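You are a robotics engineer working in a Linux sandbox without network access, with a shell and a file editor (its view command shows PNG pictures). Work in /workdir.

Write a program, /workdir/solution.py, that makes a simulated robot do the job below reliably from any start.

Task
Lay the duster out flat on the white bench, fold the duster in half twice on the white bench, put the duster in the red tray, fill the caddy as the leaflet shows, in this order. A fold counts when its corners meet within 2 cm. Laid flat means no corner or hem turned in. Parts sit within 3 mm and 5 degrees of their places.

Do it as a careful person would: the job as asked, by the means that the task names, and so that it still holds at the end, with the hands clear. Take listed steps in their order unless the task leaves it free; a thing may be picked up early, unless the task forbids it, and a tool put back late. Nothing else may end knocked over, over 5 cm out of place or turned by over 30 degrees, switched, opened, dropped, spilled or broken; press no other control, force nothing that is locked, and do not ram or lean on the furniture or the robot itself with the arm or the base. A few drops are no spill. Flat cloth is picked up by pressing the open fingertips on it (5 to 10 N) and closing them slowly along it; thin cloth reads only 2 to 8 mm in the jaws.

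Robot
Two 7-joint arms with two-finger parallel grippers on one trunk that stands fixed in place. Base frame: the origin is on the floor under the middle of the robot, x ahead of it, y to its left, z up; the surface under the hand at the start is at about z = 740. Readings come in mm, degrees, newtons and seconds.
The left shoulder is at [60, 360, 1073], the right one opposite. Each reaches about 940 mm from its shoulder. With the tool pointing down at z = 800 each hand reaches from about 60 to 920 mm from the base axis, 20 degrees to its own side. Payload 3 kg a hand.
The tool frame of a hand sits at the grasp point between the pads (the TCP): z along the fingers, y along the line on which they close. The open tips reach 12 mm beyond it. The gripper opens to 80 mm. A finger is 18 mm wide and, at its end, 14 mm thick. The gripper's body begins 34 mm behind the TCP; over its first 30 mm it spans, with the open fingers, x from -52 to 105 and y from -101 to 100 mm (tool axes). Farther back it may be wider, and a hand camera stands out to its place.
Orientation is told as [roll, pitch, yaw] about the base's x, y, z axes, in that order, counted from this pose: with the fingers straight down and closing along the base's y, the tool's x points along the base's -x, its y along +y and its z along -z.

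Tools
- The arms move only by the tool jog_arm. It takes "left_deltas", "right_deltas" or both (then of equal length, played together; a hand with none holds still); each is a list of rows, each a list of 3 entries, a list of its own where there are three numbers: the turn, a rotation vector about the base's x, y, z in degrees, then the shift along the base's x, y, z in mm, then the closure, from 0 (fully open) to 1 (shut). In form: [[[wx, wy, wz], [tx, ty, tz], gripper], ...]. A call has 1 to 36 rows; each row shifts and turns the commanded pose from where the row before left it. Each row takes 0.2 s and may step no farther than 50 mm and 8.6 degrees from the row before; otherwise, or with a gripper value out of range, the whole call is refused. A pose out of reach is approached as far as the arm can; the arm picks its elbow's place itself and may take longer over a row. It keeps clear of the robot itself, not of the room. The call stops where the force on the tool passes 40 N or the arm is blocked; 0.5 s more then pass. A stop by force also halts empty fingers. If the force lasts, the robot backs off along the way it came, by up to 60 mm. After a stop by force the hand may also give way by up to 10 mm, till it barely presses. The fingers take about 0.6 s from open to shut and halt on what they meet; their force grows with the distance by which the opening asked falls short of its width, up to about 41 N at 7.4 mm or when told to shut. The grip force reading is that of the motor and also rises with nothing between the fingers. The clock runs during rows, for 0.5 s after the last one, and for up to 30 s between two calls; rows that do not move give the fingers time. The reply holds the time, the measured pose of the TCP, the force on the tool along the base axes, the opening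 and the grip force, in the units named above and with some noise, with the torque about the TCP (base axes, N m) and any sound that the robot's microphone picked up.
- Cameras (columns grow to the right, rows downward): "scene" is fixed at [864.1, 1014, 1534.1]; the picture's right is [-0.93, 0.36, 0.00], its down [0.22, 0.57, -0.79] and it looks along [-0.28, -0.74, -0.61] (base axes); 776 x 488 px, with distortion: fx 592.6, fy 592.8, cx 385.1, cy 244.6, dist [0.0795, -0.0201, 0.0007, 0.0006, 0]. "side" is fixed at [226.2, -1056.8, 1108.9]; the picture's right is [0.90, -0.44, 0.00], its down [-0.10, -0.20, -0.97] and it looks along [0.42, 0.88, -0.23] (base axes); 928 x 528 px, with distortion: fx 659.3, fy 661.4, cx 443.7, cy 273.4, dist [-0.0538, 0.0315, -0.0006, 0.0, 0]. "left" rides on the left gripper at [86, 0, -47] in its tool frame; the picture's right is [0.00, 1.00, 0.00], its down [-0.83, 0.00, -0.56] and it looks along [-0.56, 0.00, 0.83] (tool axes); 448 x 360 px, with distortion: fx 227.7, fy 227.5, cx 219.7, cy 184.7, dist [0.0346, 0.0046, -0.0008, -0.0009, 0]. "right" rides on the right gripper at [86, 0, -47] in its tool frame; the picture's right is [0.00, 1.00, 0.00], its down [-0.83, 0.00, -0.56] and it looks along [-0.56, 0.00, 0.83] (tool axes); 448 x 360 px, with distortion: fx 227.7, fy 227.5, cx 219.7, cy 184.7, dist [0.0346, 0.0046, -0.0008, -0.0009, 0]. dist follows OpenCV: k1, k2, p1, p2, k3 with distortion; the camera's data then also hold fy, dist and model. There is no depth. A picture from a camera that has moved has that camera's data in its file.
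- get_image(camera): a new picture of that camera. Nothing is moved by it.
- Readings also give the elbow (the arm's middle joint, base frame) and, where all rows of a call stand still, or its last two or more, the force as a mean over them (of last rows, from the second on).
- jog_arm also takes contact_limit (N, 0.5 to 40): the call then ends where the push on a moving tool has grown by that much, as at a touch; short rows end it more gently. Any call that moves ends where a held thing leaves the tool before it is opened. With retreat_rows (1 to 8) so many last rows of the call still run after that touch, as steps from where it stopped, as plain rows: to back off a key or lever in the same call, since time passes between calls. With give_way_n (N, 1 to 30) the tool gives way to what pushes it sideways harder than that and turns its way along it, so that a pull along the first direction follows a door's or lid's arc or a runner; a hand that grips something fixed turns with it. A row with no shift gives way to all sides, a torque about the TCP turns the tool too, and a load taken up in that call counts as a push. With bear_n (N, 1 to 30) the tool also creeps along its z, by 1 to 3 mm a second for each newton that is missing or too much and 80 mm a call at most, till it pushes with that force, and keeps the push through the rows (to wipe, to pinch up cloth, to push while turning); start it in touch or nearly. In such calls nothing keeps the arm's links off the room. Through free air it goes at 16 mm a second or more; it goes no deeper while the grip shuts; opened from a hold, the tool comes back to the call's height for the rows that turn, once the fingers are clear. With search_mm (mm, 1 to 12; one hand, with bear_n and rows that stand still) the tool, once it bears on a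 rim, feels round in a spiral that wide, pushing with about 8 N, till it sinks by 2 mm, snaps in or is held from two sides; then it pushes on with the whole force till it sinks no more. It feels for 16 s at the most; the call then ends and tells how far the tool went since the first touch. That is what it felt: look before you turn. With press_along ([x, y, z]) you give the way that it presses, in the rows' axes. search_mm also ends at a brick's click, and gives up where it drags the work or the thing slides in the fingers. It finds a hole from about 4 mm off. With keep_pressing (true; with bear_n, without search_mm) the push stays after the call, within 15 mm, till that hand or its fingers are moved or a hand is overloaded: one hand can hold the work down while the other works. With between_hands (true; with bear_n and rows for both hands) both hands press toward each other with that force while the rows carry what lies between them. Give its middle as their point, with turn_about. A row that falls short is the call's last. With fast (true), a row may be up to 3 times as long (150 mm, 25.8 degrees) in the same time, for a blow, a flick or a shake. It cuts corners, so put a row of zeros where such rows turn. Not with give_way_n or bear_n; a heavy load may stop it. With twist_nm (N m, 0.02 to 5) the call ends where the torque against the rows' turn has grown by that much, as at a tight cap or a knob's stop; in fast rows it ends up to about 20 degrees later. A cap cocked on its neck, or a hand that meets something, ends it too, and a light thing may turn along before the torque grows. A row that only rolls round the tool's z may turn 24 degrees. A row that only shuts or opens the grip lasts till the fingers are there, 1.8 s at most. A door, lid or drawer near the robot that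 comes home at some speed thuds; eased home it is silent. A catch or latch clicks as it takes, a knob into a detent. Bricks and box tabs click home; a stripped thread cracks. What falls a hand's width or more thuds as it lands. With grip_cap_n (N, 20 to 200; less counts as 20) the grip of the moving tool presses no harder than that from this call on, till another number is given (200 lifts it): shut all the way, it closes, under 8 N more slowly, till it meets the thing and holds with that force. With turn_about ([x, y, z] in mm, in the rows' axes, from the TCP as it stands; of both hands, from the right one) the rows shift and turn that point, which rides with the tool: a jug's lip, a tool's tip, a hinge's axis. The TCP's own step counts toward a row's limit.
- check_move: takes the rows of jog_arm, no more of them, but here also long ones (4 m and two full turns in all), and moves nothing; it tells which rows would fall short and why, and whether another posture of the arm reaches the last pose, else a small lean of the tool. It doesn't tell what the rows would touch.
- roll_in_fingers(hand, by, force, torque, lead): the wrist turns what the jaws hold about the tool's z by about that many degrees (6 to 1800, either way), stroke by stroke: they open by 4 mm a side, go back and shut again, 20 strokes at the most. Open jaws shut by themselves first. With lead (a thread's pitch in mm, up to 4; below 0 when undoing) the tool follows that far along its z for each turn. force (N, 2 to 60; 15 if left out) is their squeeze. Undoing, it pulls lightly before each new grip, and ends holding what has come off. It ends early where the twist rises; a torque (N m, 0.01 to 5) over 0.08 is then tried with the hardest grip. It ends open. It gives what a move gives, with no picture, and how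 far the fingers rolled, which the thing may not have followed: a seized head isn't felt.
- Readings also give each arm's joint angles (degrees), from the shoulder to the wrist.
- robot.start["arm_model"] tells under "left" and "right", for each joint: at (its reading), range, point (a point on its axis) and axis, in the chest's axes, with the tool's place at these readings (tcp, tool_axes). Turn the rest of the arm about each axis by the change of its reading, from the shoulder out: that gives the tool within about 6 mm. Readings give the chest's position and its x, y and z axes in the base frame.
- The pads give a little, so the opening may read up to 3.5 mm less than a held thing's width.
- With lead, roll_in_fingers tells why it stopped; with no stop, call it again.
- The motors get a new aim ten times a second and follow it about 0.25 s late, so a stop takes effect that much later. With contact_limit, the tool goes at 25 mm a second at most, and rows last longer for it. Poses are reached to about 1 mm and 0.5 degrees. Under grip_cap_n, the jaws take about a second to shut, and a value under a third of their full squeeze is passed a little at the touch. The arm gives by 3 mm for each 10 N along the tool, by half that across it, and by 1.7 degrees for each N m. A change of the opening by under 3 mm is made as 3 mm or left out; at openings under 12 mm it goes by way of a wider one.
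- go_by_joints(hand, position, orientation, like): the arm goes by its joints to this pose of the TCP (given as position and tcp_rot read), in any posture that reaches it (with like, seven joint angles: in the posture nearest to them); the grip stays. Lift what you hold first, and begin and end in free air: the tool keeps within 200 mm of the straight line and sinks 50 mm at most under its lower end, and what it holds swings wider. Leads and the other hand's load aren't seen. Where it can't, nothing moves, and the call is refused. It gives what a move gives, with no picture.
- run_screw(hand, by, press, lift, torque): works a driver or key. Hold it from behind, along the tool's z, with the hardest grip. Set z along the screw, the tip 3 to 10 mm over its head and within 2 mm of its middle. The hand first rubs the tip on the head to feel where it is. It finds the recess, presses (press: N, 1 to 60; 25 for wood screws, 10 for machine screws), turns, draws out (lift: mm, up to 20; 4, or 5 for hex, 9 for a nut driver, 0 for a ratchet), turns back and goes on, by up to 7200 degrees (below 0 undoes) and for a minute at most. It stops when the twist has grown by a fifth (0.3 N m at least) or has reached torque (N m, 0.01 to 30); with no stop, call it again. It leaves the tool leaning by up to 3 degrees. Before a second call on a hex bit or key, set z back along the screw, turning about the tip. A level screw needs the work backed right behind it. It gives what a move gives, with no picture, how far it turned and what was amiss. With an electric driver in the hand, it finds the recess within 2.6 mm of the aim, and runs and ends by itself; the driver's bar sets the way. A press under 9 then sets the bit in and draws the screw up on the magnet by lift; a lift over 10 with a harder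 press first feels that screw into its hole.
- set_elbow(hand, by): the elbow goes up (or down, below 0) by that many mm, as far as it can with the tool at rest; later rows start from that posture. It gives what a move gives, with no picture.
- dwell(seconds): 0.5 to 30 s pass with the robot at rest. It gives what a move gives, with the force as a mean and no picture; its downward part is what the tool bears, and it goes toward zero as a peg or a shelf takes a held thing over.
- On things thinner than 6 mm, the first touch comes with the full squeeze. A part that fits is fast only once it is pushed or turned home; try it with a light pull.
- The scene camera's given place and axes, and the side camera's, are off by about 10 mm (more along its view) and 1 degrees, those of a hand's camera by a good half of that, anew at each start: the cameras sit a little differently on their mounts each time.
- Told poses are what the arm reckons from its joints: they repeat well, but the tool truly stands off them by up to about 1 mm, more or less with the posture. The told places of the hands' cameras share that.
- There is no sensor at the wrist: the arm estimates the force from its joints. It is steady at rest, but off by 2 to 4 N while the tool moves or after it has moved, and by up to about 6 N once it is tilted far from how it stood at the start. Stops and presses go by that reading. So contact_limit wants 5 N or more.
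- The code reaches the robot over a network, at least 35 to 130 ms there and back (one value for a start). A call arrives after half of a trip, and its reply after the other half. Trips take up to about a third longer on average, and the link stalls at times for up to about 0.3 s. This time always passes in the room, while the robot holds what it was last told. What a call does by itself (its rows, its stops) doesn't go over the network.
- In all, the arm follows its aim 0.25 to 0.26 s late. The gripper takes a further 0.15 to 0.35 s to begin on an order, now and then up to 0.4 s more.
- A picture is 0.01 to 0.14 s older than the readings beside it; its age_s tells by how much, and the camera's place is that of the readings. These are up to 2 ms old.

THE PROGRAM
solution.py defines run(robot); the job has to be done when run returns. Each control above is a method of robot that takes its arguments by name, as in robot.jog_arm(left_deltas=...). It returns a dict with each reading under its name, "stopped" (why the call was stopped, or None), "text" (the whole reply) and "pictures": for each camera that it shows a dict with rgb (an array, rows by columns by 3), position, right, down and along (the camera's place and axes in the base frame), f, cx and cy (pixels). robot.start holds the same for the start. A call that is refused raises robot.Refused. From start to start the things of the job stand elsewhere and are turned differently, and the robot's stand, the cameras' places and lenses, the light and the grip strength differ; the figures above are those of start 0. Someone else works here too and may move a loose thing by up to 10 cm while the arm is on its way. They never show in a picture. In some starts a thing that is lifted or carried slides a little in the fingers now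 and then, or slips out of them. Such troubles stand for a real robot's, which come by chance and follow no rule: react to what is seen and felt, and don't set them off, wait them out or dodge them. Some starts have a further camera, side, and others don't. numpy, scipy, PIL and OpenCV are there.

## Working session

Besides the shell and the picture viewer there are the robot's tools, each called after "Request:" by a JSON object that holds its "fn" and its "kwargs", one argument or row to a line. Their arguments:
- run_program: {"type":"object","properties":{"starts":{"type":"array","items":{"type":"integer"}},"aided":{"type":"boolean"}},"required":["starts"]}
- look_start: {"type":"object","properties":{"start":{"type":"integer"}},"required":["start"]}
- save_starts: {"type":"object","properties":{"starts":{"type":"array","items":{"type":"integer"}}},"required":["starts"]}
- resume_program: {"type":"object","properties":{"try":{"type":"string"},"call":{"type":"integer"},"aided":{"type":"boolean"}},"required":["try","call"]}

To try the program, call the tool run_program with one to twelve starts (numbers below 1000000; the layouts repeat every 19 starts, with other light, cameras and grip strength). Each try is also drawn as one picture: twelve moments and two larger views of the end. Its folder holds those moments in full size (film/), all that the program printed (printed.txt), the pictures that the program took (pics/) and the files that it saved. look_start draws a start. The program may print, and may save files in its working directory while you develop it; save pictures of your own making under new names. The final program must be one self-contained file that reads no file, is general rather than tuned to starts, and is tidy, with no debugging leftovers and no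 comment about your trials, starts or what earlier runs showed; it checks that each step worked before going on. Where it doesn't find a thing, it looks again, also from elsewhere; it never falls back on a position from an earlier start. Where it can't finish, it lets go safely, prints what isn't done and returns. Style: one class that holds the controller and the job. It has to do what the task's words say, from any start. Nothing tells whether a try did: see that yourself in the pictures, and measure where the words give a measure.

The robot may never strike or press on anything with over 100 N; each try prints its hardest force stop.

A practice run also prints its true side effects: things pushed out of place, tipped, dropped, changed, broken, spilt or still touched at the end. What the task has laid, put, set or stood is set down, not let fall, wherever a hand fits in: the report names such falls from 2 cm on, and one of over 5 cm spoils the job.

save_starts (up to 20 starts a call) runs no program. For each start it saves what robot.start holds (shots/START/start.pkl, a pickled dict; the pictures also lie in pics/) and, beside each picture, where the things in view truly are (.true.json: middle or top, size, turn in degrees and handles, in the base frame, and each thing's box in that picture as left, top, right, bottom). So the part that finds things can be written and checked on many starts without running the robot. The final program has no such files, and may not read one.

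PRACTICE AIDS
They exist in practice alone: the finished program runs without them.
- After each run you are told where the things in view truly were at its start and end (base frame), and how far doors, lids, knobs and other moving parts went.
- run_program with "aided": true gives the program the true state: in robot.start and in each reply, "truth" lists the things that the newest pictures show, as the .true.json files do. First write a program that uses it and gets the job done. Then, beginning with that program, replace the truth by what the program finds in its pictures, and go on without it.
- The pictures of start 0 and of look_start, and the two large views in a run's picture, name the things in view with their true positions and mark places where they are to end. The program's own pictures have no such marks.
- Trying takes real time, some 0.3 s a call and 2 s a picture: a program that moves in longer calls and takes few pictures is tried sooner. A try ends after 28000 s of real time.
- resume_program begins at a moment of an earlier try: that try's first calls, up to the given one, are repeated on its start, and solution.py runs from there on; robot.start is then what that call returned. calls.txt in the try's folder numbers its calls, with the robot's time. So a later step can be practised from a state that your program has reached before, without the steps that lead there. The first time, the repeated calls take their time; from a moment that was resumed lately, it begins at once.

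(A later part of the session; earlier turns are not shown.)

```bash
cd /workdir && ls -la solution.py final_solution.py final_053.py; tail -n 30 solution.py
```

```text
-rw-r--r-- 1 agent agent  98417 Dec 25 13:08 final_053.py
-rw-r--r-- 1 agent agent  98763 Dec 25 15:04 final_solution.py
-rw-r--r-- 1 agent agent 108484 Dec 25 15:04 solution.py
        c = np.array(self.T['duster']['own_corners'], float)
        if a is None: return 'spread %.0f %s' % (max(np.linalg.norm(p - q) for p in c for q in c), (c - c.mean(0)).round().astype(int).tolist())
        k = np.argsort(c @ a); c = c[k]
        return [((p - q if p[2] > q[2] else q - p) @ np.column_stack([np.cross(a, UP), a, UP])).round().tolist() for p, q in (c[:2], c[2:])]
    def see_duster(self, *a, **k):
        o = super().see_duster(*a, **k); d = self.T.get('duster')
        if d: self.note('TRUE', np.array(d['own_corners'], int).tolist(), 'top', d['top_z'], 'open', d['lies_open'])
        self.vary()
        return o
    def vary(self): pass
    def survey(self):
        heap = super().survey()
        if self.T:
            B = self.T['white bench_top']['top']
            self.note('SURVEY edges', round(self.near_edge - B[0] + 340), round(self.right_edge - B[1] + 590), {k: (p - self.true(k))[:2].round(1).tolist() for k, (_, p) in self.things.items() if k != 'leaflet' and self.true(k) is not None})
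        return heap
def guarded(j, limit, f):
    j.robot.limit = limit
    try: f()
    except (GiveUp, TimeUp) as e: j.note('END', repr(e))
    except Exception: j.note('CRASH', traceback.format_exc())
    else: j.note('END ok')

class Exp(Dev):
    pass
def run(robot):
    j = Exp(robot)
    def go():
        j.survey(); j.plan_bench(); j.fill_caddy()
    guarded(j, 600, go)
```

```bash
cd /workdir && sed -i 's/guarded(j, 600, go)/guarded(j, 220, go)/' solution.py && python3 -m py_compile solution.py && tail -n 2 solution.py; grep -n "def fill_caddy" -A 40 solution.py | head -70
```

```text
        j.survey(); j.plan_bench(); j.fill_caddy()
    guarded(j, 220, go)
1646:    def fill_caddy(self):
1647-        """Sets the parts in their pockets in the leaflet's order, looking everything over after a mishap and at the end."""
1648-        self.move({'right': [self.risen('right', 950), REST['right']]})
1649-        loose, fresh = list(PARTS), False
1650-        while True:
1651-            self.unwind('left')
1652-            if not (fresh and loose):
1653-                loose = self.see_parts(loose)
1654-            if not loose:
1655-                return
1656-            hopeful = [name for name in loose if self.misses[name] < 7]
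1657-            if not hopeful or time.time() - self.began > TIME_FOR_JOB:
1658-                raise GiveUp('not in the caddy: ' + ', '.join(loose))
1659-            name, grips = self.next_part(hopeful)
1660-            upright = name is not None and self.things[name][0]['upright']
1661-            fresh = upright and self.put_in(name, grips)
1662-            if name is not None and not upright:
1663-                self.stand_up(grips)
1664-            self.note('PUT', name, upright, fresh, grips[0][0] if grips else None)
1665-            for tried in [name] if name else hopeful:
1666-                self.misses[tried] += 0.5 if fresh else 1 if name else 2
1667-            if fresh:
1668-                loose.remove(name)
1669-            else:
1670-                print('The %s is not seated yet; looking again.' % (name or 'next part'))
1671-
1672-    # ---------------------------------------------------------------- the job
1673-
1674-    def plan_bench(self):
1675-        """Chooses where the tray waits, and the zone in which both hands reach all over the flat duster."""
1676-        self.parking = np.array([min(self.near_edge + BENCH_DEPTH - 123, 955), self.right_edge + 147, 0])
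1677-        x = min(max(self.near_edge + 185, 520), self.parking[0] - 326)
1678-        in_reach = SHOULDER['left'][1] - math.sqrt(776 ** 2 - (x + SIDE / 2 - 4 - SHOULDER['left'][0]) ** 2) - SIDE / 2 - 23
1679-        self.zone = np.array([x, max(min(self.skins('tray', 'leaflet')[:, 1].min() - 285, -220), self.right_edge + 330, in_reach), 0])
1680-        self.note('zone', self.zone.round(), 'parking', self.parking.round())
1681-
1682-    def put_duster_away(self, heap):
1683-        """Clears room on the bench, then flattens, folds and stows the duster."""
1684-        self.plan_bench()
1685-        self.move({'right': REST['right']})
1686-        self.clear_zone(heap)
```

Request:
{"fn": "run_program", "kwargs": {
  "starts": [199,194],
  "aided": true
}}

```text
start 199: the program ran to its end; ended at 116 s after 74 calls; force stops 0; side effects: kit swabs is still touched; picture: runs/054_start199/film.png
truly, at the start (base frame, mm): duster middle [452.0, -127.0, 763.0], its own corners [[359.0, -64.0, 752.0], [406.0, -143.0, 757.0], [414.0, -190.0, 756.0], [524.0, -72.0, 741.0]], 26% lying open; white bench top [598.0, -50.0, 740.0], turned -90.0 degrees; red tray top [448.0, -375.0, 744.0], turned -90.0 degrees; cleaning caddy middle [528.0, 171.0, 757.0], turned 105.0 degrees; alcohol bottle middle [351.0, 209.0, 792.0], turned 8.0 degrees; swab tube middle [381.0, 494.0, 791.0], turned -41.0 degrees; contact cleaner can middle [332.0, 322.0, 794.0], turned -30.0 degrees; inspection loupe middle [395.0, 305.0, 769.0], turned 2.0 degrees; abrasive block middle [562.0, 402.0, 772.0], turned 174.0 degrees; grease pot middle [388.0, 53.0, 770.0], turned 99.0 degrees; terminal brush middle [477.0, 453.0, 781.0], turned -1.0 degrees; leaflet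 middle [780.0, 196.0, 873.0], turned -89.0 degrees; red tray middle [448.0, -375.0, 752.0], turned -90.0 degrees
truly, at the end (base frame, mm): duster middle [452.0, -127.0, 763.0], its own corners [[359.0, -64.0, 752.0], [406.0, -143.0, 757.0], [414.0, -190.0, 756.0], [524.0, -72.0, 741.0]], 26% lying open; white bench top [598.0, -50.0, 740.0], turned -90.0 degrees; red tray top [448.0, -375.0, 744.0], turned -90.0 degrees; cleaning caddy middle [528.0, 171.0, 757.0], turned 105.0 degrees; alcohol bottle middle [351.0, 209.0, 792.0], turned 8.0 degrees; swab tube middle [502.0, 140.0, 795.0], turned -41.0 degrees; contact cleaner can middle [487.0, 188.0, 798.0], turned -30.0 degrees; inspection loupe middle [475.0, 239.0, 773.0], turned -28.0 degrees; abrasive block middle [562.0, 402.0, 772.0], turned 174.0 degrees; grease pot middle [388.0, 53.0, 770.0], turned 99.0 degrees; terminal brush middle [477.0, 453.0, 781.0], turned -1.0 degrees; leaflet middle [780.0, 196.0, 873.0], turned -89.0 degrees; red tray middle [448.0, -375.0, 752.0], turned -90.0 degrees

start 194: the program ran to its end; ended at 117 s after 72 calls; force stops 0; side effects: kit swabs is still touched; picture: runs/054_start194/film.png
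truly, at the start (base frame, mm): duster middle [583.0, -17.0, 761.0], its own corners [[490.0, 55.0, 741.0], [559.0, -33.0, 741.0], [547.0, -68.0, 751.0], [652.0, 66.0, 741.0]], 25% lying open; white bench top [648.0, 50.0, 740.0], turned -90.0 degrees; red tray top [498.0, -275.0, 744.0], turned -90.0 degrees; cleaning caddy middle [615.0, 296.0, 757.0], turned 35.0 degrees; alcohol bottle middle [328.0, 433.0, 792.0], turned -119.0 degrees; swab tube middle [339.0, 507.0, 791.0], turned 49.0 degrees; contact cleaner can middle [431.0, 587.0, 794.0], turned -142.0 degrees; inspection loupe middle [403.0, 330.0, 769.0], turned 61.0 degrees; abrasive block middle [401.0, 247.0, 772.0], turned -85.0 degrees; grease pot middle [445.0, 458.0, 770.0], turned -86.0 degrees; terminal brush middle [536.0, 133.0, 781.0], turned 44.0 degrees; red tray middle [498.0, -275.0, 752.0], turned -90.0 degrees
truly, at the end (base frame, mm): duster middle [583.0, -17.0, 761.0], its own corners [[490.0, 55.0, 741.0], [559.0, -33.0, 741.0], [547.0, -68.0, 751.0], [652.0, 66.0, 741.0]], 25% lying open; white bench top [648.0, 50.0, 740.0], turned -90.0 degrees; red tray top [498.0, -275.0, 744.0], turned -90.0 degrees; cleaning caddy middle [615.0, 296.0, 757.0], turned 35.0 degrees; alcohol bottle middle [328.0, 433.0, 792.0], turned -119.0 degrees; swab tube middle [578.0, 311.0, 832.0], turned 49.0 degrees; contact cleaner can middle [619.0, 340.0, 798.0], turned -142.0 degrees; inspection loupe middle [660.0, 369.0, 773.0], turned 61.0 degrees; abrasive block middle [401.0, 247.0, 772.0], turned -85.0 degrees; grease pot middle [445.0, 458.0, 770.0], turned -86.0 degrees; terminal brush middle [536.0, 133.0, 781.0], turned 44.0 degrees; leaflet middle [875.0, 300.0, 873.0], turned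 -92.0 degrees; red tray middle [498.0, -275.0, 752.0], turned -90.0 degrees
```

```bash
cd /workdir && cp solution.py dev_054.py && python3 final.py && cp final_solution.py solution.py && python3 -m py_compile solution.py; for s in 199 194; do echo == $s; grep -E "take |gripped|PUT|SHORT|END|CRASH" runs/054_start$s/log.txt | cut -c1-220; done; tail -n 45 solution.py
```

```text
uncalled __init__
bad attrs set()
unused top []
1683 lines; longest 166
== 199
[ 38  56.0| 114] take loupe 210 -10 0.8 [ 0.3  0.3 11.6] [0.77] err [ 1.   0.1 33.3]
[ 41  61.0| 119] gripped 29.2 [-0.2, 0.7, 2.6]
[ 48  74.3| 148] PUT loupe True True 14.92324848955161
[ 52  76.9| 154] take can 180 -10 0.46 [ -0.7   0.7 -21.6] [0.81] err [-0.  -0.5 14.4]
[ 55  82.0| 162] gripped 29.2 [-0.9, -1.4, 7.0]
[ 62  94.2| 183] PUT can True True 16.5
[ 66  97.6| 192] take tube 150 0 0.45 [-0.1  1.7  3.1] [0.84] err [-0.2  0.7 45.9]
[ 69 102.2| 196] gripped 25.9 [0.1, -0.3, -0.1]
[ 74 115.9| 226] END TimeUp()
== 194
[ 38  58.1| 117] take loupe 180 0 0.79 [-0.3 -0.7 17.5] [0.76] err [ -0.   -0.7 -48.7]
[ 41  63.4| 123] gripped 29.3 [-1.6, -1.8, 2.4]
[ 48  78.2| 158] PUT loupe True True 17.5
[ 52  81.5| 167] take can 210 0 0.46 [-1.9 -1.3  8.1] [0.82] err [ -0.4  -1.  -23.9]
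[ 55  86.5| 171] gripped 32.6 [-1.5, 0.5, 2.5]
[ 62 100.1| 195] PUT can True True 17.5
[ 66 103.7| 201] take tube 195 0 0.38 [-2.  -0.1 -8. ] [0.82] err [ -0.6  -0.5 -55.6]
[ 69 108.6| 207] gripped 26.2 [-0.6, -2.9, 0.7]
[ 72 116.5| 225] END TimeUp()
        self.move({'right': REST['right']})
        self.clear_zone(heap)
        self.move({'left': [self.risen('left', 950), REST['left']]})
        near = heap.mean(0)
        while True:
            for _ in range(4):
                if self.tray_home is None or gap(self.things['tray'][1], self.parking) < 40:
                    break
                outline = self.see_duster(near)
                if np.abs(outline - at(self.things['tray'][1], 0)).max(1).min() > 130:
                    break
                self.draw_out(outline, None)
            self.slide_tray(self.parking)
            if self.stow(self.fold_duster(near)):
                return
            print('The duster does not lie neatly in the tray; it is folded anew.')
            near = self.zone

    def stand_clear(self):
        """Sets down whatever a hand still holds and takes both hands up and away."""
        for hand in HANDS:
            if self.holds(hand):
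                self.move({hand: (at(self.place(hand), TOUCH + 10),)}, 5, contact_limit=6)
                self.jaws({hand: min(80, self.width(hand) + 30)})
            self.move({hand: self.risen(hand, 980)})
        self.move({h: REST[h] + (0.0,) for h in HANDS})

    def work(self):
        steps = ['lay the duster flat, fold it twice and put it in the tray', 'have the tray in its place', 'fill the caddy']
        try:
            self.put_duster_away(self.survey())
            steps.pop(0)
            if self.tray_home is not None:
                self.stand_clear()
                self.slide_tray(self.tray_home)
            steps.pop(0)
            self.fill_caddy()
            print('The job is done.')
        except (GiveUp, self.robot.Refused) as reason:
            print('Not done: %s (%s).' % ('; '.join(steps), reason))
        self.stand_clear()


def run(robot):
    Job(robot).work()
```

```bash
cd /workdir && cmp solution.py final_solution.py && echo same; grep -nE "note\(|truth|open\(|imwrite|imread|pickle|traceback|Dev|TimeUp|np\.(load|save)" solution.py; echo "--- trial words"; grep -niE "#.*(trial|start [0-9]|earlier run|debug|TODO)" solution.py; echo "--- imports/classes"; grep -nE "^(import|from|class |def run)" solution.py; grep -nE "^(TIME_FOR|EASE_AFTER)" solution.py; python3 -c "import solution; print('import ok', solution.run)"; diff final_053.py solution.py
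```

```text
same
--- trial words
--- imports/classes
2:import math
3:import time
4:from itertools import islice, permutations, product, zip_longest
6:import cv2
7:import numpy as np
8:from scipy.optimize import least_squares
9:from scipy.spatial import cKDTree
10:from scipy.spatial.transform import Rotation
190:class GiveUp(Exception):
194:class Job:
1681:def run(robot):
38:EASE_AFTER = 2400.0
39:TIME_FOR_DUSTER = 23500.0
40:TIME_FOR_JOB = 27300.0
import ok <function run at 0x7fd68e441120>
38,40c38,40
< EASE_AFTER = 2800.0
< TIME_FOR_DUSTER = 6100.0
< TIME_FOR_JOB = 7500.0
---
> EASE_AFTER = 2400.0
> TIME_FOR_DUSTER = 23500.0
> TIME_FOR_JOB = 27300.0
337,338c337,342
<     def in_range(hand, place, turn):
<         return 260 < np.linalg.norm((place - 207 * turn[:, 2] - SHOULDER[hand])[:2]) < 786
---
>     def stretch(hand, place, turn):
>         """How far out from its shoulder the wrist stands at this pose."""
>         return gap(place - 207 * turn[:, 2], SHOULDER[hand])
> 
>     def in_range(self, hand, place, turn):
>         return 260 < self.stretch(hand, place, turn) < 786
1410c1414
<         """The worth of a pose of the left hand: its clearance, less a little for a wound wrist."""
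---
>         """The worth of a pose of the left hand: its clearance, less a little for a wound wrist or a tightly folded arm."""
1413c1417,1418
<         return min(self.clearance(place, turn, opening, points, 3), 14) - max(0, self.wound('left', place, turn) - 80) / 12
---
>         strain = max(0, self.wound('left', place, turn) - 80) / 12 + max(0, 305 - self.stretch('left', place, turn)) / 6
>         return min(self.clearance(place, turn, opening, points, 3), 14) - strain
1423c1428
<         """Ways to take a part and set it down at `goal`, the roomiest first: the hand's side at each, and its lean."""
---
>         """Ways to take a part and set it down at `goal`, the roomiest first but varied after a miss: the hand's side at each, and its lean."""
1432c1437,1438
<             found += [(min(taking[a], putting[b]) + (taking[a] + putting[b]) / 8 - abs(lean) / 10 - abs(wrap(a - b)) / 120, a, b, lean)
---
>             whim = {a: self.luck.uniform(0, 2 * int(self.misses[name])) - abs(lean) / 10 for a in takes}
>             found += [(min(taking[a], putting[b]) + (taking[a] + putting[b]) / 8 + whim[a] - abs(wrap(a - b)) / 120, a, b, lean)
1660c1666
<         steps = ['lay the duster flat, fold it twice and put it in the tray', 'fill the caddy']
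---
>         steps = ['lay the duster flat, fold it twice and put it in the tray', 'have the tray in its place', 'fill the caddy']
1662,1669c1668,1673
<             heap = self.survey()
<             try:
<                 self.put_duster_away(heap)
<                 steps.pop(0)
<             finally:
<                 if self.tray_home is not None:
<                     self.stand_clear()
<                     self.slide_tray(self.tray_home)
---
>             self.put_duster_away(self.survey())
>             steps.pop(0)
>             if self.tray_home is not None:
>                 self.stand_clear()
>                 self.slide_tray(self.tray_home)
>             steps.pop(0)
```

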